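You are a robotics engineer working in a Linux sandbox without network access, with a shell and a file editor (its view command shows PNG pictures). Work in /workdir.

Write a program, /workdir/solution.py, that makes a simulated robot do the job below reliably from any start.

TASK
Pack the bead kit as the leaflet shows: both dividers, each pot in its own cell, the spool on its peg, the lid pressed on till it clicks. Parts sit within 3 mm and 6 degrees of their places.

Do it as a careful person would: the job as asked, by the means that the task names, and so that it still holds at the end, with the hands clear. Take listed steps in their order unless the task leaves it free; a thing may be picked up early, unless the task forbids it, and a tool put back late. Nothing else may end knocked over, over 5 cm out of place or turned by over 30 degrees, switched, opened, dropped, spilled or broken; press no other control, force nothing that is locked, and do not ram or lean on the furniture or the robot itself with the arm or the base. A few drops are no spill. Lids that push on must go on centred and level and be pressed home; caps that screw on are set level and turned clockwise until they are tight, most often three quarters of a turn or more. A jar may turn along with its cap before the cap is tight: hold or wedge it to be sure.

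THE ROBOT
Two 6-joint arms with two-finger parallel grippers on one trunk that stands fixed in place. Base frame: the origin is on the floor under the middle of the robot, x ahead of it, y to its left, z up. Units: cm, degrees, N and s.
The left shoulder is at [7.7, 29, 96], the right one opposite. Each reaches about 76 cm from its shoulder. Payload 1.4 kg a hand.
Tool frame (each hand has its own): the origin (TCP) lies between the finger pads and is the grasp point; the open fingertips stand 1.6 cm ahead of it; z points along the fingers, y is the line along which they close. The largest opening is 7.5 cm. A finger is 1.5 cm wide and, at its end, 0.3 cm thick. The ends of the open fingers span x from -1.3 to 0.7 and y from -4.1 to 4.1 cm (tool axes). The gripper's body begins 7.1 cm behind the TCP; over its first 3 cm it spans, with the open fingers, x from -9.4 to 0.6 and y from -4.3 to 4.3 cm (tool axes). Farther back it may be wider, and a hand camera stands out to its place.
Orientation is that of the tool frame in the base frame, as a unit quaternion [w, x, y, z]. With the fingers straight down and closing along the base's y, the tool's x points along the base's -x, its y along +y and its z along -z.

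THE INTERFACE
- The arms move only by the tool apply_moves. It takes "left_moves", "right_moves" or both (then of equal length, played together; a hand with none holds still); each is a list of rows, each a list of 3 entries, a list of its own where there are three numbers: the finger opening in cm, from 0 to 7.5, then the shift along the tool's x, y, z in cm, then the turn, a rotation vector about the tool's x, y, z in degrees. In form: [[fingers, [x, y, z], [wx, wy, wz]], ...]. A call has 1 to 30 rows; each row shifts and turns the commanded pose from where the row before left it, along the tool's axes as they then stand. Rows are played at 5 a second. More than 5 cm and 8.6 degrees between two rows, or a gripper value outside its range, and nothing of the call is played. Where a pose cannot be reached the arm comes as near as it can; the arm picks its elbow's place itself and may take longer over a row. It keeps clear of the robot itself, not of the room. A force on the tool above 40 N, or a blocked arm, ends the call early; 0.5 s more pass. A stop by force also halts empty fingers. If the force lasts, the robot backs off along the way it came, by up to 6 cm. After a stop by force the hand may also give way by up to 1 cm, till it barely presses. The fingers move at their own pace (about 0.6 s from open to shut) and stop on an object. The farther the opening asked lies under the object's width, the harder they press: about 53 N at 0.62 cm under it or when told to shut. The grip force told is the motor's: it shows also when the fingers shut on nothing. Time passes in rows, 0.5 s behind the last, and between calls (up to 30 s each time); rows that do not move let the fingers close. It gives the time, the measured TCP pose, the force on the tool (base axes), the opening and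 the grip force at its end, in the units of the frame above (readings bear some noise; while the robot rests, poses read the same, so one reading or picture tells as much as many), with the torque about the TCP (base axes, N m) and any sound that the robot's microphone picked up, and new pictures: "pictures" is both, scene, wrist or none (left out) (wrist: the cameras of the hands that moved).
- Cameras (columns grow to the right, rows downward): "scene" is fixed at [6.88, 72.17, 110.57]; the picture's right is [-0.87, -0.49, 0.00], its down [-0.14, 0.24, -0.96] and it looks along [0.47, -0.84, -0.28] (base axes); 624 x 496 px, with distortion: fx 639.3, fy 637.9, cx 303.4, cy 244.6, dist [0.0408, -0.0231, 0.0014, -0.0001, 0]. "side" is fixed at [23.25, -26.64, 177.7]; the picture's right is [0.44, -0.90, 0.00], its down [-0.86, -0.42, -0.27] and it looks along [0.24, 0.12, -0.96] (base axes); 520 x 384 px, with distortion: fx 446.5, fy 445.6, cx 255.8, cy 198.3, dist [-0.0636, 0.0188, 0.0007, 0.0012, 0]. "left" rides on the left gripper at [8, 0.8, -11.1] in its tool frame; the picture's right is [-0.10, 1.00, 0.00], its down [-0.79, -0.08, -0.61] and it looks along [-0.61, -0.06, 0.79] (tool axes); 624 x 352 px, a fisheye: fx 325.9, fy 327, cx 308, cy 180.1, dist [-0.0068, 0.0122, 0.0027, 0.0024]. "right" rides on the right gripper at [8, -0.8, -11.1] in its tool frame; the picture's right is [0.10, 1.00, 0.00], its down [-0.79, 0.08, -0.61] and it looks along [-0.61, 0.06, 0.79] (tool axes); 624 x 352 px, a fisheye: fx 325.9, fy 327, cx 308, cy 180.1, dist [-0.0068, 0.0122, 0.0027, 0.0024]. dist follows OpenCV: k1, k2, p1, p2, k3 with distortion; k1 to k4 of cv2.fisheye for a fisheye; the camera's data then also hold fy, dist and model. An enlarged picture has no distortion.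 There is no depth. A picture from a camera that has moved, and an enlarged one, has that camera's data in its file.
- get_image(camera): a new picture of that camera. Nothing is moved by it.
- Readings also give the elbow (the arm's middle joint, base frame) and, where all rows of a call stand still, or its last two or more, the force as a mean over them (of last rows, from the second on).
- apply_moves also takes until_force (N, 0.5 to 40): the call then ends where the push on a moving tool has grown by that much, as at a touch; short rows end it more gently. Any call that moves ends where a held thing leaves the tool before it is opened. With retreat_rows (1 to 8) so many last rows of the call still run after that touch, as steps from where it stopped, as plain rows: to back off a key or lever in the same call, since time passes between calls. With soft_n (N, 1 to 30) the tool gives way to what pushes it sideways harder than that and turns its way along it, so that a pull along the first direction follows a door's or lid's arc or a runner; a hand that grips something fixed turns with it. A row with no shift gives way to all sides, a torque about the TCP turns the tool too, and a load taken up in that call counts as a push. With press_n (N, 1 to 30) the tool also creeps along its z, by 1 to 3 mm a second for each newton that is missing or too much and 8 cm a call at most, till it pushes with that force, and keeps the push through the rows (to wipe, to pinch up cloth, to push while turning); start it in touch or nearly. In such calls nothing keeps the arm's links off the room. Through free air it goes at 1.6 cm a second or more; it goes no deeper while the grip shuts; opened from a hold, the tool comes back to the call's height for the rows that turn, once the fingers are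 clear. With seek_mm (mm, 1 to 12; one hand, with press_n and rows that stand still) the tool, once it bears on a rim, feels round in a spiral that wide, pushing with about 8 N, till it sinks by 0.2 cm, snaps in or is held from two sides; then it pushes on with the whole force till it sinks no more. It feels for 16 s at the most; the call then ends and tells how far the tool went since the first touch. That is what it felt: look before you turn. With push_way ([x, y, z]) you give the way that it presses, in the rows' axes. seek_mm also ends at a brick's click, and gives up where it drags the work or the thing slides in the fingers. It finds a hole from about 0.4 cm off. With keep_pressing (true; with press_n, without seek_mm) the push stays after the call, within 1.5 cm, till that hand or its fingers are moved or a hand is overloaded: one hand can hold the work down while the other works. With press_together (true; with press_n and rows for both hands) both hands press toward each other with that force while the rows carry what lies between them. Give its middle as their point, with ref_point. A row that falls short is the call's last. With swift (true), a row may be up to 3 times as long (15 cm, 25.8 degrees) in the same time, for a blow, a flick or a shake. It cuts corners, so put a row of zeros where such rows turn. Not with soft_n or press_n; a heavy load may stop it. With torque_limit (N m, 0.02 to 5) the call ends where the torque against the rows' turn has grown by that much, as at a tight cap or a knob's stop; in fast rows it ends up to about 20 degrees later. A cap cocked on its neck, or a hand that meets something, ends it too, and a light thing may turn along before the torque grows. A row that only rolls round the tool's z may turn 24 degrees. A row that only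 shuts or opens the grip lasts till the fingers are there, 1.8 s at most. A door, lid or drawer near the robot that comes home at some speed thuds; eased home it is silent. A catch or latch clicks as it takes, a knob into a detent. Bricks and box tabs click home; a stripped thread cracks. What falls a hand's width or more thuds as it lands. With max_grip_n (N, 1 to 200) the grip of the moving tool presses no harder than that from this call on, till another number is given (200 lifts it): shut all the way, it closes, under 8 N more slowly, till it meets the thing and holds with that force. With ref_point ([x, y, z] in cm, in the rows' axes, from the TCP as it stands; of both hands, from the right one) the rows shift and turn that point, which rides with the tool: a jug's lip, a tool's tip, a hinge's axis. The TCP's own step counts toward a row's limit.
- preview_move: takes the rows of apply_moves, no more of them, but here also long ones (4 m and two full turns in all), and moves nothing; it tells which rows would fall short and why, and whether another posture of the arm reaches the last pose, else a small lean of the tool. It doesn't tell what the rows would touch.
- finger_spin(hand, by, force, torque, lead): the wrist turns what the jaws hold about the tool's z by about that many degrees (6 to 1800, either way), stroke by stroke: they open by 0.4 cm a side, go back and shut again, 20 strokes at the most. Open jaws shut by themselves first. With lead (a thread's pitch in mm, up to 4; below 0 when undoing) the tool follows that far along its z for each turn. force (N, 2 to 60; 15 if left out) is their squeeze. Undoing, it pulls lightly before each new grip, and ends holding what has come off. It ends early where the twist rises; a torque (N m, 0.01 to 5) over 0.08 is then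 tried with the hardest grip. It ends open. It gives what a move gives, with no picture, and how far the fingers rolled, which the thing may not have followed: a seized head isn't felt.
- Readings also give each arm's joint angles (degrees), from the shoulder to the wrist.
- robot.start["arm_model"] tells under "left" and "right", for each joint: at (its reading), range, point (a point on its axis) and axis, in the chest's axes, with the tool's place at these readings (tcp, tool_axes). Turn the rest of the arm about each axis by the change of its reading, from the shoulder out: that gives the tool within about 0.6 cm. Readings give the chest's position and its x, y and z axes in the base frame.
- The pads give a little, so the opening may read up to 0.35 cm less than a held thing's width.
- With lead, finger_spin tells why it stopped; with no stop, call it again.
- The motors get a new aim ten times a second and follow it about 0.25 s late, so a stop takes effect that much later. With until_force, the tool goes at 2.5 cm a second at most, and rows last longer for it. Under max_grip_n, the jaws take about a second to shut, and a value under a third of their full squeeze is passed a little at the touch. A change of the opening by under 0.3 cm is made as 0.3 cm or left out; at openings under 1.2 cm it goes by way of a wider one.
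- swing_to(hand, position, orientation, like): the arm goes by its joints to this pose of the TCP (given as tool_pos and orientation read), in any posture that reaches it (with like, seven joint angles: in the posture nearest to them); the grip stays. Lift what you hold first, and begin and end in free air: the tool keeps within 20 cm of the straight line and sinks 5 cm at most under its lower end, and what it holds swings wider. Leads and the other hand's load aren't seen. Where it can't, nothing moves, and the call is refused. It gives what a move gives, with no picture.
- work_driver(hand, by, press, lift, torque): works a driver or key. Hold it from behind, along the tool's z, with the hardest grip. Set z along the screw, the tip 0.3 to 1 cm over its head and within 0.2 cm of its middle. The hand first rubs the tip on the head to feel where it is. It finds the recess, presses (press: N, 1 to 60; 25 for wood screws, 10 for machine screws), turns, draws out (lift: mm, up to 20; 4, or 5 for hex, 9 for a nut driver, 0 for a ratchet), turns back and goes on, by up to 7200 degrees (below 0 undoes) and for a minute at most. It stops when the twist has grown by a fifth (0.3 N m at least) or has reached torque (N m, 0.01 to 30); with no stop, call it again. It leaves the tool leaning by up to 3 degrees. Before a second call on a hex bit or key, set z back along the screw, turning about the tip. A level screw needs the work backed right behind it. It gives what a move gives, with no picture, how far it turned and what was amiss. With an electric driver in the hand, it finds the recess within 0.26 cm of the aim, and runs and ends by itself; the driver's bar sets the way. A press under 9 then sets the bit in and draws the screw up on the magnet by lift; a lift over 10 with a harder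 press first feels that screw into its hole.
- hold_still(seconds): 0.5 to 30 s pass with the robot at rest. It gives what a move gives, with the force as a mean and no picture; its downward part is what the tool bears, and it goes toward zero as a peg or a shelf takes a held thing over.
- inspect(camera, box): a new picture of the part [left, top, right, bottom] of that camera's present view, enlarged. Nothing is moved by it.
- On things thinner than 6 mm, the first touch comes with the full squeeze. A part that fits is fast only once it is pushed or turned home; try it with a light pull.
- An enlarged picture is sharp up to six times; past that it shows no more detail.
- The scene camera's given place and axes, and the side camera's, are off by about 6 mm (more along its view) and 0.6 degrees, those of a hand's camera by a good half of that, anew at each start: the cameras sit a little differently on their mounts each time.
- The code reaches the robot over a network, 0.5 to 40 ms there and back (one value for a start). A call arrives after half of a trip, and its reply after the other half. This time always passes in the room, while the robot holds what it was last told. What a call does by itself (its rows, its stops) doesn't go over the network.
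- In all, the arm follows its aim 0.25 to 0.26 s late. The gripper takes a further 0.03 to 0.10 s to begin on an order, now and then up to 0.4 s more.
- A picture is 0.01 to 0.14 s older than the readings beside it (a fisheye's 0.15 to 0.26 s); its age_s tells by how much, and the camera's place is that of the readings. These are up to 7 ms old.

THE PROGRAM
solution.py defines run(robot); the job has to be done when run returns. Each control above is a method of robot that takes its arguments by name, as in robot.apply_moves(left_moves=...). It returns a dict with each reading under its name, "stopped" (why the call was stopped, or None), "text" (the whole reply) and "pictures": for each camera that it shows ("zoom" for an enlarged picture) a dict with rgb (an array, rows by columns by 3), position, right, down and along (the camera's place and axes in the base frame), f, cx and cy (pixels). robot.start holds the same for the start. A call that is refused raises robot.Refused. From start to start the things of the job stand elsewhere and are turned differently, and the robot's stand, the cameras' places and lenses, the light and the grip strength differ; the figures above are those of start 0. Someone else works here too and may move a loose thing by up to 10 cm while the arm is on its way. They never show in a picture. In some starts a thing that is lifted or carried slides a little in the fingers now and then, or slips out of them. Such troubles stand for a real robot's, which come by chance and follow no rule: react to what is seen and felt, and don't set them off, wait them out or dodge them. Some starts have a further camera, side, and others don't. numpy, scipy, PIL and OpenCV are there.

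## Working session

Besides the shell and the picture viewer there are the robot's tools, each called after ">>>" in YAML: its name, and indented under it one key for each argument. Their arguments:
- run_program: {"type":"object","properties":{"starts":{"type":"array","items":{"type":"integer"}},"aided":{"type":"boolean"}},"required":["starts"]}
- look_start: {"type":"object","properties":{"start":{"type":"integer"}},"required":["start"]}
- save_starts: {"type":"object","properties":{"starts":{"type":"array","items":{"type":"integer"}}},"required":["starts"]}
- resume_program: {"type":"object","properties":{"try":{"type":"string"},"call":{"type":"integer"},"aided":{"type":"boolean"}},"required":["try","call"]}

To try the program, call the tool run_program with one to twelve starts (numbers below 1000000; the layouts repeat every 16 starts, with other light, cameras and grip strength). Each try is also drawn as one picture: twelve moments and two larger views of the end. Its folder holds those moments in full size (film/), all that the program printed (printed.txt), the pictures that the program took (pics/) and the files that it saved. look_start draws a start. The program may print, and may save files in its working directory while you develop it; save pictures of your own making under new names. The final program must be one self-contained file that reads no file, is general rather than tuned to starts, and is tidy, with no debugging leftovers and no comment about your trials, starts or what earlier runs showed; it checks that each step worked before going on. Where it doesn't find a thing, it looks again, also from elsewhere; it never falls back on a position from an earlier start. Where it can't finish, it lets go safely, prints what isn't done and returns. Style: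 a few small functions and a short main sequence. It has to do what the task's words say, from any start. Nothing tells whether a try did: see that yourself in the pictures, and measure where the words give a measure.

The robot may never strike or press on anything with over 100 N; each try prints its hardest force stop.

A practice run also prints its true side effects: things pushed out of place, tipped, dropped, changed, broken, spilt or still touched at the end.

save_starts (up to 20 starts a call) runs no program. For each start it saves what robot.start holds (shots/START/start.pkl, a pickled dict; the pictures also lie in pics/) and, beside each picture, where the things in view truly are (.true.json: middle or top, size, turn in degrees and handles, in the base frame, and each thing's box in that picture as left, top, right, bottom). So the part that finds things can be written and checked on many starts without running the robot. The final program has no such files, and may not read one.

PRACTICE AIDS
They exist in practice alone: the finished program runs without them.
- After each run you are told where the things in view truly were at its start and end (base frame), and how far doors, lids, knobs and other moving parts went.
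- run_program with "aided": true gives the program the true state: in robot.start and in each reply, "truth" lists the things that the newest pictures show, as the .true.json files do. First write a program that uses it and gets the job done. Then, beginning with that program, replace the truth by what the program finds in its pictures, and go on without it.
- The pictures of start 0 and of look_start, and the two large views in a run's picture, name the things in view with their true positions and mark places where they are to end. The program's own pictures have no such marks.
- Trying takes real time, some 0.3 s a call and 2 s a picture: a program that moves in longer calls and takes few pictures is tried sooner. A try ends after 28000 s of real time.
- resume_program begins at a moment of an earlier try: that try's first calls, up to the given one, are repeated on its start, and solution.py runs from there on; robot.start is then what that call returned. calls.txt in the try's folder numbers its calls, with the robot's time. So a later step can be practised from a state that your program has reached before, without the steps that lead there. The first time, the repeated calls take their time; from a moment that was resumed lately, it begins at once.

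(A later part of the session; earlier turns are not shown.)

View /workdir/dev/a.png

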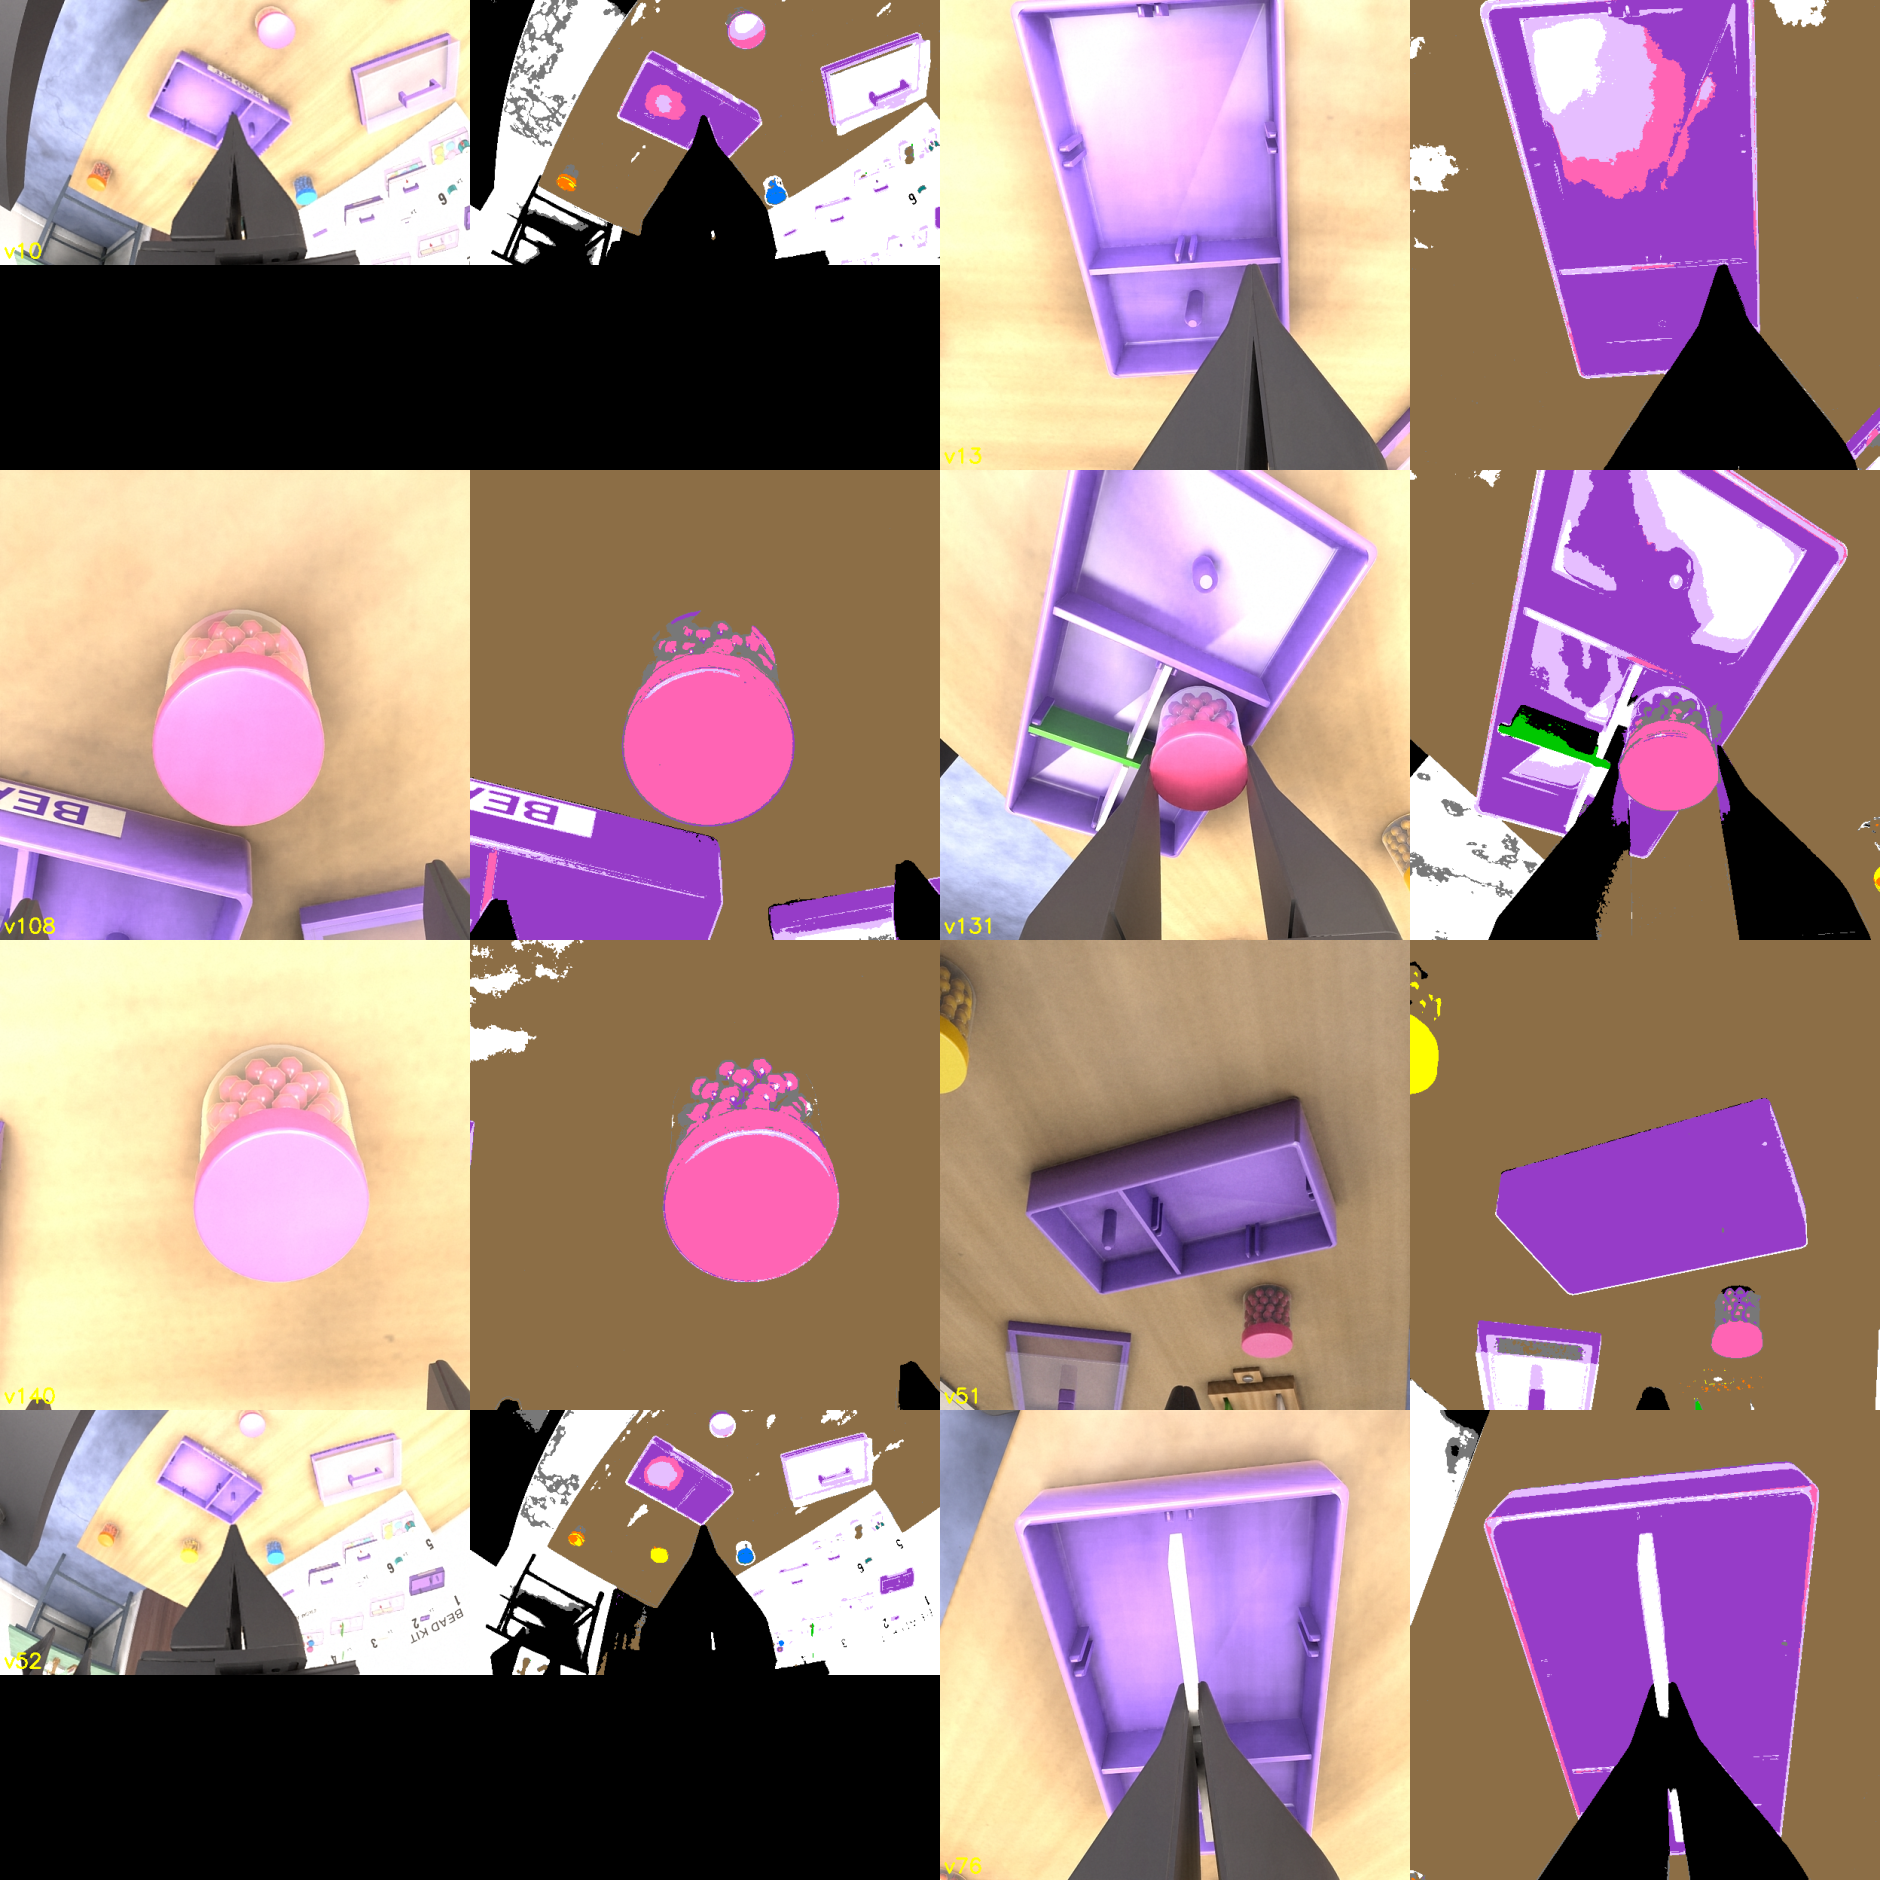

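```bash
cd /workdir && ls && wc -l src/*.py && cat build.sh release.sh && ls dev | head -100
```

```text
__pycache__
build.sh
dev
pics
release.sh
runs
shots
solution.py
src
start0
   83 src/a_geom.py
  249 src/b_vision.py
  195 src/c_arm.py
  130 src/d_hand.py
  206 src/e_bench.py
  208 src/f_move.py
  263 src/g_job.py
 1334 total
#!/bin/sh
cd /workdir; cat src/*.py $1 dev/debug.py > solution.py; python3 -m py_compile solution.py
#!/bin/sh
cd /workdir; cat src/*.py | grep -vE "^ *note\(" > solution.py; python3 -m py_compile solution.py
CAL.pkl
CAPS.pkl
D.pkl
EV.pkl
F.pkl
L.pkl
R.pkl
S.pkl
SP.pkl
a.png
arm.py
b.png
base.py
crop.py
debug.py
drop.sh
dropper.py
e_job_old.py
ed.py
fake.py
fin.py
fr.py
fr2.py
h1.py
kin.py
l1.py
l2.py
l3.py
lg.sh
lib.py
mont.py
o1.py
o1.txt
o2.py
o2.txt
o3.py
o4.py
o5.py
o6.py
o7.py
p1.py
p10.py
p11.py
p2.py
p3.py
p4.py
p5.py
p6.py
p7.py
p8.py
p9.py
pl.py
raw.py
rel.py
rs.py
s1.py
s10.py
s11.py
s12.py
s2.py
s3.py
s4.py
s5.py
s6.py
s7.py
s8.py
s9.py
sheet_left.png
sheet_right.png
sheet_scene.png
sheet_side.png
src_013
src_018
src_019
src_021
src_022b
src_028
src_029
src_034
src_old
sv.py
t1.py
t10.py
t11.py
t2.py
t3.py
t4.py
t5.py
t6.py
t7.py
t8.py
t9.py
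tab.py
u1.py
u10.py
u2.py
u3.py
u4.py
u5.py
u6.py
```

```bash
cd /workdir && cat src/a_geom.py src/b_vision.py
```

```text
"""Packs the bead kit: long divider, short divider, four pots, spool, lid.

The arms first learn their own errors from how the hand cameras see the case. Each part is then picked up, held over
the case, steered in by what both hand cameras see, and checked.

Lengths are in cm and angles in degrees. A pose is a 4 x 4 matrix. A thing's own frame lies in the
middle of its underside; the case's x runs from the peg to the pots.
"""
from dataclasses import dataclass, replace
from itertools import product
from operator import itemgetter

import cv2
import numpy as np
from numpy.linalg import inv, norm
from scipy.optimize import least_squares


class Trouble(Exception):
    """A step did not work."""


# ---------------------------------------------------------------- geometry

def pose(x=0.0, y=0.0, z=0.0, rx=0.0, ry=0.0, rz=0.0):
    """The pose with this shift and rotation vector."""
    T = np.eye(4)
    T[:3, :3] = cv2.Rodrigues(np.radians([rx, ry, rz], dtype=float))[0]
    T[:3, 3] = x, y, z
    return T


def six(T):
    """Shift and rotation vector of a pose."""
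    R = T[:3, :3]
    sine = np.array([R[2, 1] - R[1, 2], R[0, 2] - R[2, 0], R[1, 0] - R[0, 1]]) / 2
    angle = np.arctan2(norm(sine), (np.trace(R) - 1) / 2)
    turn = sine * angle / max(norm(sine), 1e-12) if angle < 3 else cv2.Rodrigues(R.copy())[0].ravel()
    return np.r_[T[:3, 3], np.degrees(turn)]


def gap(T, goal):
    """Shift and turn, in base axes, from one pose to another."""
    return np.r_[goal[:3, 3] - T[:3, 3], six(goal @ inv(T))[3:]]


def place(T, points):
    return np.asarray(points) @ T[:3, :3].T + T[:3, 3]


def flat(T, height):
    """The pose set upright at this height."""
    return pose(T[0, 3], T[1, 3], height, rz=yaw_of(T))


def lifted(T, height):
    return pose(z=height) @ T


def yaw_of(T):
    return np.degrees(np.arctan2(T[1, 0], T[0, 0]))


def wrap(angle, period=360):
    return (angle + period / 2) % period - period / 2


def tool(x, y, z, yaw, pitch=0.0):
    """A tool pose with level jaws: the fingers point down, and by pitch toward the heading yaw."""
    return pose(x, y, z, rz=yaw) @ pose(ry=180 - pitch)


def grid(xs, ys, z):
    return np.stack(np.broadcast_arrays(xs, ys[:, None], z), axis=-1)


def prism(length, width, bottom, top, radius=0.01, x=0.0):
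    """Corner points of an upright box with rounded sides; a cylinder if the radius is half the width."""
    count = 3 + int(4 * radius)
    angle = np.radians(np.concatenate([np.linspace(a, a + 90, count) for a in (0, 90, 180, 270)]))
    corner = np.repeat([[1, 1], [-1, 1], [-1, -1], [1, -1]], count, axis=0)
    xy = corner * [length / 2 - radius, width / 2 - radius] + radius * np.c_[np.cos(angle), np.sin(angle)]
    return np.vstack([np.c_[xy + [x, 0], np.full(len(xy), z)] for z in (bottom, top)])


# ---------------------------------------------------------------- the kit

TABLE, FLOOR, RIM = 74.0, 0.4, 3.0  # the heights of the table, and of the case's floor and rim above it
WOOD_RGB = (180, 150, 105)
SEEN, WOOD, PURPLE, PALE, GREEN, TEAL, PINK, YELLOW, BLUE, ORANGE, VIOLET = (1 << bit for bit in range(11))
PLASTIC, CONTENTS = PURPLE | PALE, GREEN | TEAL | PINK | YELLOW | BLUE | ORANGE
COLOURS = [  # the ranges of hue, saturation and brightness
    (WOOD, 20, 48, 0.27, 0.66, 55, 999), (PALE, 0, 360, 0, 0.26, 90, 999),
    (PURPLE, 254, 300, 0.14, 1, 55, 999), (PURPLE, -60, 16, 0.14, 0.36, 70, 160),
    (PURPLE, -106, 12, 0.26, 0.45, 40, 80), (VIOLET, 254, 290, 0.28, 1, 100, 999),
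    (GREEN, 70, 142, 0.25, 1, 55, 999), (TEAL, 150, 188, 0.4, 1, 45, 999),
    (PINK, -26, -2, 0.47, 1, 60, 999), (PINK, -32, 2, 0.3, 1, 180, 999),
    (YELLOW, 31, 66, 0.63, 1, 60, 999), (YELLOW, 42, 66, 0.52, 1, 180, 999),
    (BLUE, 194, 236, 0.48, 1, 50, 999), (BLUE, 190, 218, 0.22, 1, 50, 999),
    (ORANGE, 5, 29, 0.62, 1, 60, 999), (ORANGE, 14, 29, 0.5, 1, 190, 999)]
GLARE = [  # the ranges of hue and saturation where the picture is overexposed
    (WOOD, 28, 62, 0.14, 0.48), (PALE, 0, 360, 0, 0.18), (PURPLE, 254, 303, 0.04, 1), (VIOLET, 254, 290, 0.25, 1),
    (GREEN, 70, 142, 0.25, 1), (PINK, -62, 2, 0.16, 1), (YELLOW, 45, 66, 0.41, 1), (BLUE, 178, 225, 0.2, 1),
    (ORANGE, 10, 48, 0.47, 1)]


@dataclass(eq=False)
class Thing:
    name: str
    size: tuple  # length, width, height
    faces: list = ()  # for the search: (colours, length, width, height) of level faces; round if as long as wide
    shapes: list = ()  # for the fit: (own colours, background colours, corner points) of convex parts
    grips: list = ()  # where the finger pads may take it: (x, y, z, yaw, width)
    seat: np.ndarray = None  # its pose in the case
    pose: np.ndarray = None  # where it was last seen
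    foot: float = 0.0  # how high above the table it stands
    period: int = 180  # the least turn after which it looks the same
    fallen: bool = False

    @property
    def round(self):
        return self.size[0] == self.size[1]

    def turned(self, T):
        """The poses in which it looks the same as at T."""
        return [T @ pose(rz=turn) for turn in range(0, 360, 15 if self.round else self.period)]

    def around(self, T, margin):
        """The corners of its box at a pose, with a margin on the sides."""
        length, width, height = np.add(self.size, [2 * margin, 2 * margin, 0])
        return place(T, prism(length, width, 0, height, width / 2 if self.round else 0.01))

    def distance(self, points):
        """How far points are from its box."""
        length, width, height = np.divide(self.size, 2)
        x, y, z = abs(place(inv(self.pose), points) - [0, 0, height]).T
        beyond = [np.hypot(x, y) - length, z - height] if self.round else [x - length, y - width, z - height]
        return norm(np.maximum(beyond, 0), axis=0)


def divider(name, length, colour, yaw, off_centre):
    body = np.vstack([prism(length, 0.3, 0.23, 2.4), prism(length - 0.4, 0.12, 0, 0)])
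    return Thing(name, (length, 0.3, 2.4), [(colour, length, 0.3, 2.3)],
                 [(colour, SEEN, body), (colour, SEEN, prism(length, 0.3, 2.4, 2.4))],
                 [(off_centre, 0, 1.85, 0, 0.3)], pose(3, 0, FLOOR, rz=yaw), foot=0.6)


def pot(name, colour, x, y):
    cap = np.vstack([prism(3.78, 3.78, 3.28, 4.1, 1.89), prism(3.58, 3.58, 4.2, 4.2, 1.79)])
    return Thing(name, (3.8, 3.8, 4.2), [(colour, 3.8, 3.8, 4.2), (colour, 3.8, 3.8, 3.4)], [(colour, SEEN, cap)],
                 [(0, 0, 3.85, 0, 3.8)], pose(3 + 2.57 * x, 2.22 * y, FLOOR))


def make_kit():
    case = Thing('case', (16.6, 9.4, RIM), [(PURPLE | CONTENTS, 16.6, 9.4, z) for z in (0.1, RIM)],
                 [(PURPLE, WOOD, np.vstack([prism(16.6, 9.4, 0.2, 2.9, 0.3), prism(16.2, 9, 0, RIM, 0.2)])),
                  (PLASTIC, PLASTIC, prism(0.3, 8.2, 2.8, 2.8, x=-2.15)),
                  (PLASTIC, PLASTIC, prism(16.54, 9.34, 2.97, 2.97, 0.27))],
                 [(0, y, 2.2, yaw, 0.3) for y in (-4.55, 4.55) for yaw in (0, 180)]
                 + [(-2.15, y, 2, yaw, 0.3) for y in (-2.2, 2.2) for yaw in (90, 270)], period=360)
    dividers = [divider('long divider', 9.9, PALE, 0, 0), divider('short divider', 8.7, GREEN, 90, 1.9)]
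    pots = [pot('pink pot', PINK, -1, 1), pot('yellow pot', YELLOW, 1, 1),
            pot('blue pot', BLUE, -1, -1), pot('orange pot', ORANGE, 1, -1)]
    spool = Thing('spool', (4.6, 4.6, 4), [(PALE, 4.6, 4.6, 4), (TEAL | PALE, 4.4, 4.4, 2), (TEAL, 4.4, 4.4, 0.4)],
                  [(PALE, SEEN, prism(4.6, 4.6, 3.78, 4, 2.3)), (PALE | TEAL, SEEN, prism(4.6, 4.6, 0, 4, 2.3))],
                  [(0, 0, 3.7, 0, 4.6)], pose(-5.15, 0, FLOOR))
    lid = Thing('lid', (17.2, 10, 5.4), [(PLASTIC, 17.2, 10, 0.4), (PLASTIC, 17.2, 10, 3), (PURPLE, 6.2, 1.25, 5.1)],
                [(PLASTIC, WOOD, np.vstack([prism(17.2, 10, 0, 0.85), prism(17, 9.8, 3, 3)])),
                 (PURPLE, SEEN, prism(6.2, 1.25, 4.55, 5.35, 0.15)),
                 (SEEN, SEEN, prism(17.2, 10, 0, 0)), (SEEN, SEEN, prism(17.2, 10, 0.85, 0.85))],
                [(0, 0, 4.7, 0, 1.25), (0, 0, 4.7, 90, 6.2)], pose(z=2.3))
    return case, dividers, pots, spool, lid


# ---------------------------------------------------------------- pictures

def classify(rgb, ranges):
    """The colours that each pixel may show."""
    hsv = cv2.cvtColor(rgb, cv2.COLOR_RGB2HSV)
    colours = np.full(rgb.shape[:2], SEEN, np.uint16)
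    for colour, first, last, *bounds in ranges:
        match = (hsv[..., 0] - first) % 360 < last - first
        for channel, low, high in zip((1, 2), bounds[::2], bounds[1::2]):
            match &= (hsv[..., channel] >= low) & (hsv[..., channel] <= high)
        colours[match] |= colour
    return colours


def white_balance(rgb):
    """The gains that give the table top its standard colour; its blue is the last to be overexposed."""
    wood = rgb[classify(np.float32(rgb), [(WOOD, 17, 61, 0.2, 0.67, 70, 999)]) > SEEN]
    tint = np.median(wood[wood.max(axis=1) < 250], axis=0)
    return np.float32(WOOD_RGB / tint * tint[2] / np.median(wood[:, 2]))


def project(lens, points):
    """Pixels of points that are given in the camera's frame."""
    off_axis = norm(points[..., :2], axis=-1, keepdims=True) + 1e-9
    angle = np.arctan2(off_axis, points[..., 2:])
    if lens.get('model') == 'fisheye':
        radius = angle * np.polyval([*lens['dist'][::-1], 1], angle ** 2)
    else:
        radius = np.tan(np.minimum(angle, 1.55))
    return points[..., :2] / off_axis * radius * [lens['f'], lens.get('fy', lens['f'])] + [lens['cx'], lens['cy']]


class View:
    """A picture, the colours that each pixel may show (none on the dark hands), and the pose of its camera."""

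    def __init__(self, picture, camera, gains):
        self.lens, self.camera = picture, camera
        raw = cv2.GaussianBlur(np.float32(picture['rgb']), (0, 0), 0.7)
        self.rgb = raw * gains
        self.colours = np.where(raw.max(axis=2) < 252, classify(self.rgb, COLOURS), classify(raw, GLARE))
        value, chroma = self.rgb.max(axis=2), np.ptp(self.rgb, axis=2)
        self.colours[(value < 85) & (chroma < np.maximum(0.35 * value, 20)) & (self.colours & (PURPLE | BLUE) == 0)] = 0

    def pixels(self, points):
        return project(self.lens, place(inv(self.camera), points))

    def scale(self, T):
        """Pixels to a centimetre at a pose."""
        return self.lens['f'] / norm(T[:3, 3] - self.camera[:3, 3])

    def shows(self, pixels, colours):
        return cv2.remap(self.colours, np.float32(pixels), None, cv2.INTER_NEAREST) & colours > 0


def evidence(views, colours, points):
    """A map of a level plane: 1 where it shows these colours, -1 where it doesn't, -0.5 where it is hidden."""
    hits, seen = (sum(view.shows(view.pixels(points), bits) for view in views) for bits in (colours, SEEN))
    return np.float32(np.where(seen, 2 * hits / np.maximum(seen, 1) - 1, -0.5))


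def template(length, width, T, cell):
    """Weights that favour a face at a pose and count against what lies around it."""
    count = int((np.hypot(length, width) / 2 + norm(T[:2, 3]) + 1.5) / cell)
    steps = cell * np.arange(-count, count + 1)
    x, y, _ = np.moveaxis(place(inv(T), grid(steps, steps, 0)), -1, 0)
    beyond = np.hypot(x, y) - length / 2 if length == width else np.maximum(abs(x) - length / 2, abs(y) - width / 2)
    inside, border = beyond < 0.05, (beyond > 0.2) & (beyond < 1.2)
    return np.float32(inside / inside.sum() - border / border.sum()) / 2


def search(views, thing, centre, span, yaws=range(0, 180, 3), taken=None, contents=()):
    """The likeliest upright pose of a thing within span of a point and off a taken one, and its score from 0 to 1."""
    cell, border = 0.2, thing.size[0] / 2 + 2
    xs, ys = (c + np.arange(-s - border, s + border, cell) for c, s in zip(centre, np.broadcast_to(span, 2)))
    faces = [(np.eye(4), *face) for face in thing.faces]
    faces += [(part.seat, *part.faces[0]) for part in contents if part.round]
    maps = [(evidence(views, colours, grid(xs, ys, centre[2] + T[2, 3] + height)), size, T)
            for T, colours, *size, height in faces]
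    best, cut = (None, -1.0), int(border / cell)
    free = 1 if taken is None else norm(grid(xs, ys, centre[2]) - taken[:3, 3], axis=-1) > 8
    for yaw in [0] if thing.round else yaws:
        scores = np.mean([cv2.filter2D(picture, -1, template(*size, pose(rz=yaw) @ T, cell))
                          for picture, size, T in maps], axis=0)
        _, score, _, (column, row) = cv2.minMaxLoc((scores * free)[cut:-cut, cut:-cut])
        if score > best[1]:
            best = pose(xs[column + cut], ys[row + cut], centre[2], rz=yaw), score
    return best


def outline(view, T, corners):
    """Points along the outline of a convex part, with their outward directions in the picture."""
    pixels = view.pixels(place(T, corners))
    hull = cv2.convexHull(np.float32(pixels), returnPoints=False).ravel()
    points, normals = [], []
    for a, b in zip(hull, np.roll(hull, -1)):
        dx, dy = pixels[b] - pixels[a]
        count = int(min(150, np.hypot(dx, dy) / 4 + 0.8))
        points += [corners[a] + (k + 0.5) / count * (corners[b] - corners[a]) for k in range(count)]
        normals += [np.array([dy, -dx]) / (np.hypot(dx, dy) + 1e-9)] * count
    return np.array(points), np.array(normals)


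def find_edges(view, pixels, normals, reach, own, background):
    """How far out along each normal the own colours end (nan: nowhere); before the same colour, a lit face."""
    steps = np.arange(-reach - 4, reach + 4.1, 0.5)
    lines = np.float32(pixels[:, None] + normals[:, None] * steps[:, None])
    rgb = cv2.remap(view.rgb, lines, None, cv2.INTER_LINEAR)
    change, inside, outside = rgb[:, 7:-9] - rgb[:, 9:-7], view.shows(lines, own), view.shows(lines, background)
    if own == background:
        contrast = change.mean(axis=-1)
    else:
        contrast, outside = norm(change, axis=-1), outside & ~inside
    score = contrast * (inside[:, 3:-13] & inside[:, 5:-11] & outside[:, 12:-4] & outside[:, 16:])
    rows, best = np.arange(len(pixels))[:, None], score.argmax(axis=1)[:, None]
    near = np.clip(best + np.arange(-2, 3), 0, score.shape[1] - 1)
    weight = contrast[rows, near] - contrast[rows, near].min(axis=1, keepdims=True) + 1e-6
    return np.where(score.max(axis=1) > 3, (weight * steps[8:-8][near]).sum(axis=1) / weight.sum(axis=1), np.nan)


def edges_near(view, thing, T, reach, heights):
    """Points of the thing's outline, their outward directions, the edges that the picture has near them,
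    and how many points are in plain view."""
    found = []
    for own, background, corners in thing.shapes:
        if own != background or reach < 0.3:
            points, normals = outline(view, T, corners)
            pixels = view.pixels(place(T, points))
            out = find_edges(view, pixels, normals, reach * view.scale(T), own, background)
            plain = view.shows(pixels[:, None] + normals[:, None] * [[-2], [4]], own | background).all(axis=1)
            found.append((points, normals, pixels + normals * out[:, None], plain))
    points, normals, edges, plain = map(np.concatenate, zip(*found))
    useful = np.digitize(place(T, points)[:, 2], heights) == 1
    good = useful & np.isfinite(edges[:, 0])
    return points[good], normals[good], edges[good], np.sum(useful & plain | good)


def refine(views, thing, guess, slack, reach=0.8, heights=(0, np.inf)):
    """Fits the thing's outlines between two heights to the pictures, within slack (six numbers, own axes) of a guess.

    Returns the pose and the share of the visible outline that the pictures bear out.
    """
    def misses(shift):
        T = guess @ pose(*shift)
        return np.concatenate([((view.pixels(place(T, points)) - edges) * normals).sum(axis=1) / view.scale(guess)
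                               for view, (points, normals, edges, _) in zip(views, found)]) / (reach / 3)

    shift = np.zeros(6)
    for reach in np.geomspace(reach, max(0.06, 2 / views[0].scale(guess)), 9):
        found = [edges_near(view, thing, guess @ pose(*shift), reach, heights) for view in views]
        if len(misses(shift)) < 12:
            return guess, 0.0
        for _ in range(3):
            miss = misses(shift)
            slope = np.transpose([(misses(shift + step) - miss) / 0.01 for step in 0.01 * np.eye(6)])
            weighted = slope.T * 30 * len(views) / len(miss) / (1 + miss ** 2)
            shift = shift - np.linalg.solve(weighted @ slope + np.diag(1 / np.square(slack)),
                                            weighted @ miss + shift / np.square(slack))
    return guess @ pose(*shift), np.sum(abs(misses(shift)) < 2) / max(40, sum(count for *_, count in found))
```

```bash
cd /workdir && cat src/c_arm.py src/d_hand.py
```

```text
# ---------------------------------------------------------------- the arms

JOINTS = [0, 1, 3, 4, 5, 6]
SHOULDER, ELBOW, WRIST = 1, 2, slice(3, 6)
BREAKAWAY = np.array([0.6, 1.1, 1.0, 0.8, 0.7, 0.7])  # the lead that frees each joint from its friction
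DRAG = np.array([0.3, 0.95, 0.5, 0.55, 0.6, 0.45])  # how far each joint trails while it moves
STIFFNESS = np.array([140, 140, 140, 35, 17.5, 17.5])  # N cm for a degree
HOME = np.array([0, 10, 97, 73, 90, 0])  # in this posture the joints' offsets turn the tool but don't shift it
SHAKE = [2, -1.7, 1.4, -1.2, 1, -0.85, 0.7, -0.55, 0.4, -0.25, 0]


class Arm:
    """Moves one arm by its joints. Poses are true poses: the joint readings plus their offsets."""

    def __init__(self, robot, side):
        model, chest = robot.start['arm_model'][side], robot.start['chest position']
        self.robot, self.side = robot, side
        self.at, self.axes = np.array(model['at'])[JOINTS], np.array(model['axis'])[JOINTS]
        self.axes /= norm(self.axes, axis=1, keepdims=True)
        self.pivots = np.array(model['point'])[JOINTS] + chest
        self.limits = (np.array(model['range'])[JOINTS] + [0.5, -0.5]).T
        self.low, self.high = self.limits + [[2.5], [-2.5]]
        self.low[ELBOW] = 24
        self.rest = pose(*np.add(model['tcp'], chest))
        self.rest[:3, :3] = cv2.Rodrigues(cv2.Rodrigues(np.array(model['tool_axes']).T)[0])[0]
        self.sag, self.opening, self.heard = np.zeros(6), 7.5, ''
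        self.correct(np.zeros(6))
        self.read(robot.start)
        self.halt()

    def halt(self):
        self.aim, self.commanded = self.q.copy(), self.chain(self.q)[0]

    def chain(self, q, tip=np.eye(4)):
        """The pose of the tool, or of a tip on it, at these joint angles, and how a degree of each moves it."""
        T, axes, pivots = np.eye(4), [], []
        for axis, pivot, angle in zip(self.axes, self.pivots, q - self.at):
            axes.append(T[:3, :3] @ axis)
            pivots.append(place(T, pivot))
            turn = pose(0, 0, 0, *axis * angle)
            turn[:3, 3] = pivot - turn[:3, :3] @ pivot
            T = T @ turn
        T = T @ self.rest @ tip
        return T, np.vstack([np.radians(np.cross(axes, T[:3, 3] - pivots)).T, np.transpose(axes)])

    def correct(self, offset):
        self.offset, self.shift = offset, pose(*gap(self.chain(HOME + offset)[0], self.chain(HOME)[0])[:3])
        self.base = place(self.shift, self.pivots[0])[:2]

    def true_chain(self, q, tip=np.eye(4)):
        T, slope = self.chain(q + self.offset, tip)
        return self.shift @ T, slope

    def pose_at(self, q):
        return self.true_chain(q)[0]

    @property
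    def pose(self):
        return self.pose_at(self.q)

    def bearing(self, point):
        return np.degrees(np.arctan2(point[1] - self.base[1], point[0] - self.base[0]))

    def solve(self, goal, q=None):
        """The joint readings that come nearest to a pose, and how far they stay from it."""
        if q is None:
            q = np.array([self.axes[0, 2] * self.bearing(goal[:3, 3]), 40, 80, 50, 90, 0])
        weight = np.array([1, 1, 1, 0.35, 0.35, 0.35])
        for _ in range(14):
            T, slope = self.true_chain(q)
            miss, slope = weight * gap(T, goal), weight[:, None] * slope
            if norm(miss) < 0.005:
                break
            slope *= np.where(slope.T @ miss > 0, q < self.high, q > self.low)
            step = np.linalg.solve(slope.T @ slope + 1e-4 * np.eye(6), slope.T @ miss)
            q = np.clip(q + step * min(1, 30 / abs(step).max()), self.low, self.high)
        return q, norm(miss)

    def reaches(self, *goals):
        return all(self.solve(goal)[1] < 0.05 for goal in goals)

    def read(self, reply):
        """Takes in a reply; the tool's pose sharpens the rounded joint readings."""
        q = np.array(reply[self.side + '_joint angles'])[JOINTS]
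        w, *v = reply[self.side + '_orientation']
        read = pose(*reply[self.side + '_tool_pos'], *np.multiply(v, 2 * np.degrees(np.arctan2(norm(v), w)) / norm(v)))
        T, slope = self.chain(q)
        sure = np.array([100, 100, 100, 25, 25, 25])
        self.q = q + np.linalg.lstsq(np.vstack([slope * sure[:, None], 30 * np.eye(6)]),
                                     np.r_[gap(T, read) * sure, np.zeros(6)], rcond=None)[0]
        self.width = reply[self.side + '_gripper_width']
        self.heard += str(reply.get('heard') or '')

    def rows_to(self, aim):
        step = six(inv(self.commanded) @ self.chain(aim)[0]).round(2).reshape(2, 3)
        if max(norm(step, axis=1) / [4.5, 8]) > 1:
            return self.rows_to((self.aim + aim) / 2) + self.rows_to(aim)
        self.aim, self.commanded = aim, self.commanded @ pose(*step.ravel())
        return [[self.opening, *step.tolist()]]

    def play(self, aims):
        """Sends the motors through these joint angles, a row for each. Readings of idle joints are averaged."""
        old, alone = self.q, np.all(np.equal(aims, self.aim) | np.isclose(aims, self.q + self.sag), axis=0)
        rows = [row for aim in np.clip(aims, *self.limits) for row in self.rows_to(aim)]
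        for first in range(0, len(rows), 30):
            reply = self.robot.apply_moves(**{self.side + '_moves': rows[first:first + 30]}, pictures='none')
            self.read(reply)
            if reply['stopped'] or 'out of reach' in reply['text']:
                self.halt()
                raise Trouble(reply['stopped'] or f'the {self.side} arm fell short')
        self.q = np.where(alone & (abs(self.q - old) < 0.4), (2 * old + self.q) / 3, self.q)

    def line(self, start, goal, pace):
        """The aims that take the tool from some joint angles straight to a pose, starting and ending gently."""
        end, miss = self.solve(goal)
        if miss > 3:
            raise Trouble(f'a pose is beyond the {self.side} arm')
        a, b = self.pose_at(start)[:3, 3], self.pose_at(end)[:3, 3]
        count = int(max(norm(b - a) / pace, abs(end - start).sum() / 9, abs(end - start).max() / 4.5)) + 2
        aims = []
        for share in np.cumsum(np.r_[0.5, np.ones(count - 2), 0.5]) / (count - 1):
            q = start + share * (end - start)
            T = self.pose_at(q)
            T[:3, 3] = a + share * (b - a)
            straight, miss = self.solve(T, q)
            aims.append((straight if miss < 0.05 else q) + self.sag)
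        return aims

    def move(self, goal, pace=2.5):
        aims = self.line(self.aim - self.sag, goal, pace)
        self.play(aims + aims[-1:])

    def glide(self, goal, pace=0.6):
        """A short straight move in which each joint is led by as much as its friction holds it back."""
        aims = self.line(self.q, goal, pace)
        lead = DRAG * np.clip((aims[-1] - self.sag - self.q) / 0.4, -1, 1)
        self.play([aim + lead for aim in aims + aims[-1:]])

    def settle(self, goal, pace=1.5):
        """Goes to a pose and ends with a dying shake, which frees the joints from their friction."""
        aims = self.line(self.aim - self.sag, goal, pace)
        self.play(aims + [aims[-1] + size * BREAKAWAY * [1, 1, -1, 1, 1, 1] for size in SHAKE])
        self.sag += 0.6 * np.clip(self.aim - self.q, -2, 2) - 0.6 * self.sag

    def raised(self, goal, height):
        """The pose from which the shoulder alone lowers the tool by height to a pose."""
        q = self.solve(goal)[0]
        q[SHOULDER] += height / self.true_chain(q)[1][2, SHOULDER]
        return self.pose_at(q)

    def sink(self, depth):
        """Lowers the tool by the shoulder alone, while friction locks the other joints. Gives how far it sank."""
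        before, slope = self.true_chain(self.q)
        turn, aims = max(0.55, abs(depth / slope[2, SHOULDER])), np.tile(self.aim, (6, 1))
        leads = DRAG[SHOULDER] + turn * np.array([0.25, 0.5, 0.75, 1, 1, 1])
        aims[:, SHOULDER] = (self.q + self.sag)[SHOULDER] + np.sign(depth) * leads
        self.play(list(aims))
        return before[2, 3] - self.pose[2, 3]

    def push(self, force):
        """Bears straight down with this force, by leading each joint as far as it gives under the load."""
        lead = -force * np.degrees(self.true_chain(self.q)[1][2]) / STIFFNESS
        goal = self.q + self.sag + lead
        self.play([*np.linspace(self.aim, goal, 6)[1:], goal, goal])

    def relax(self):
        self.play([self.q + self.sag])

    def grip(self, opening):
        self.opening = opening
        self.play([self.aim] * 2)

    def wrist_miss(self, goal, tip):
        """The turns of the wrist joints after which the shoulder alone would take the tip to a place and heading."""
        q, joints, parts = self.q.copy(), [1, 3, 4, 5], [0, 1, 2, 5]
        for _ in range(3):
            T, slope = self.true_chain(q, tip)
            q[joints] += np.linalg.solve(slope[parts][:, joints], gap(T, goal)[parts])
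        return (q - self.q)[WRIST]

    def tap_wrist(self, turns, within):
        """Turns the wrist joints by small angles, in taps that just overcome their friction."""
        goal, strength, rest = self.q[WRIST] + turns, np.full(3, 0.75), self.q + self.sag
        for _ in range(12):
            before, rest, tap = self.q[WRIST], rest.copy(), np.zeros(6)
            need = (goal - before) * (abs(goal - before) > within)
            if not need.any():
                return
            rest[WRIST] = np.where(need, goal + self.sag[WRIST], rest[WRIST])
            tap[WRIST] = np.sign(need) * strength + 0.8 * need
            self.play([rest + tap, rest, rest])
            share = (self.q[WRIST] - before) / np.where(need, need, np.inf)
            strength += (need != 0) * (0.2 * (share < 0.3) - 0.15 * (share > 1.5))


# ---------------------------------------------------------------- the hands

FINGERTIP = np.array([0.62, 0.17, 1.6])
PAD = pose(z=-1.05)  # the tool's pose, seen from where its pads bear
CARRY = TABLE + 13


class Hand(Arm):
    """An arm with its camera and what it holds."""

    def __init__(self, robot, side):
        super().__init__(robot, side)
        self.lens = robot.start['pictures'][side]
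        camera = pose(*self.lens['position'])
        camera[:3, :3] = np.transpose([self.lens[axis] for axis in ('right', 'down', 'along')])
        self.mount = inv(self.pose) @ camera
        self.gains = white_balance(self.lens['rgb'])
        self.inward = -np.sign(self.base[1])
        self.held = self.hold = None  # the thing in the fingers and its pose in the tool frame

    @property
    def load(self):
        """The pose of the thing in the fingers."""
        return self.pose @ self.hold

    def look(self, points=None):
        """The camera's whole view, or an enlarged one of these points."""
        camera = self.pose @ self.mount
        if points is None:
            return View(self.robot.get_image(camera=self.side)['pictures'][self.side], camera, self.gains)
        pixels, size = project(self.lens, place(inv(camera), points)), np.array(self.lens['rgb'].shape[1::-1])
        box = np.r_[np.clip(pixels.min(axis=0) - 6, 0, size - 40), np.clip(pixels.max(axis=0) + 6, 40, size)]
        reply = self.robot.inspect(camera=self.side, box=box.astype(int).tolist())
        return View(reply['pictures']['zoom'], camera, self.gains)

    def perch(self, radius, inward, height, pitch=0):
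        """The pose within reach that is nearest to one given in polar terms about the arm's own base."""
        goal = pose(*self.base, rz=inward * self.inward) @ tool(radius, 0, TABLE + height, 0, pitch)
        return self.pose_at(self.solve(goal)[0])

    @property
    def lookout(self):
        """A pose out of the other hand's way, from which the camera watches the middle of the table."""
        x, y = self.base + [24, 0]
        return self.pose_at(self.solve(tool(x, y, TABLE + 28, np.degrees(np.arctan2(-y, 42 - x)), 35))[0])

    def park(self):
        """Goes to the lookout, and opens if empty."""
        goal, self.opening = self.lookout, 0 if self.held else 7.5
        if norm(gap(self.pose, goal) / [3, 3, 3, 15, 15, 15]) > 1 or self.width < self.opening - 0.5:
            self.travel(goal)

    def above(self, goal):
        """A pose at carrying height over a goal, nearer to the base if need be; None if there is none."""
        for back in (0, 2, 4):
            T = goal.copy()
            T[:3, 3] += place(pose(rz=self.bearing(T[:3, 3])), [-back, 0, max(0, CARRY - T[2, 3])])
            if self.reaches(T):
                return T

    def travel(self, goal):
        """Goes up, across and down to a pose."""
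        away = gap(self.pose, goal)
        if norm(away[:2]) > 3 or norm(away[3:]) > 12:
            for T in (self.pose, goal):
                over = self.above(T)
                if T[2, 3] < CARRY - 1.5 and over is not None:
                    self.move(over)
        self.move(goal)

    def touch_down(self):
        """Sinks until something stops the hand."""
        for _ in range(5):
            if self.sink(0.8) < 0.3:
                return

    def let_go(self):
        """Opens the fingers a little and lifts them clear."""
        self.held = None
        self.grip(min(7.5, self.width + 1))
        self.glide(lifted(self.pose, 2))
        self.move(lifted(self.pose, 3.5))

    def withdraw(self):
        """Rises from wherever it was stopped, with its load if it still has one."""
        self.grip(self.opening)
        if self.held and self.width < 0.1:
            self.held.pose, self.held.fallen, self.held = self.load, True, None
        if self.pose[2, 3] < CARRY - 3:
            if not self.held:
                self.let_go()
            self.move(lifted(self.pose, max(1, CARRY - self.pose[2, 3])))

    def effort(self, T, opening, obstacles):
        """How awkward a pose is with the fingers this far apart; inf if the hand can't take it."""
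        if abs(wrap(yaw_of(T) + 180 - self.bearing(T[:3, 3]))) > 112:
            return np.inf
        q, miss = self.solve(T)
        fingers = place(T, [[x, side * (opening / 2 + 0.35), z] for side in (-1, 1)
                            for x, z in ((-0.7, 1.6), (0, 1.6), (0.7, 1.6), (-1.3, 0.5), (0, 0.5), (0.7, 0.5))])
        camera = place(T, self.mount[:3, 3] - [[0, 0, 0], [0, 0, 5]])
        if miss > 0.05 or camera[0, 2] < TABLE + 2.6:
            return np.inf
        room = min([2] + [min(*other.distance(fingers), *other.distance(camera) - 2.5) for other in obstacles])
        joints = (max(0, 70 - q[ELBOW], q[ELBOW] - 130) / 10) ** 2 + max(0, q[3] - 74) / 4 + (q[5] / 75) ** 2
        return joints + max(0, self.inward * T[1, 3] - 14) + 1.5 / max(room, 0.01) - 0.75

    def find_fingertips(self):
        """Corrects the camera's place on the hand by where it sees the two open fingertips."""
        self.grip(7.5)
        tips = (FINGERTIP + [0, self.width / 2, 0]) * [[1, -1, 1], [1, 1, 1]]
        view = self.look(place(self.pose, tips * [1, 1.3, 1]))
        dark, seen = np.uint8(view.colours == 0), []
        scale = view.lens['f'] / 14.5
        for pixel in view.pixels(place(self.pose, tips)):
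            left, top = np.maximum(pixel - 1.4 * scale, 0).astype(int)
            window = dark[top:int(pixel[1] + 1.4 * scale), left:int(pixel[0] + 1.4 * scale)]
            parts = cv2.connectedComponents(cv2.morphologyEx(window, cv2.MORPH_OPEN, np.ones((3, 3))))[1]
            rows, columns = np.nonzero(parts == np.bincount(parts[-1], minlength=2)[1:].argmax() + 1)
            if len(rows) == 0 or rows.min() == 0:
                return False
            seen.append([left + columns[rows < rows.min() + 0.15 * scale].mean(), top + rows.min()])
        fit = least_squares(lambda shift: np.ravel(project(view.lens, place(inv(pose(*shift) @ self.mount), tips))
                                                   - seen), np.zeros(3))
        if norm(fit.x) > 1.5 or norm(fit.fun) > 0.15 * scale:
            return False
        self.mount = pose(*fit.x) @ self.mount
        return True
```

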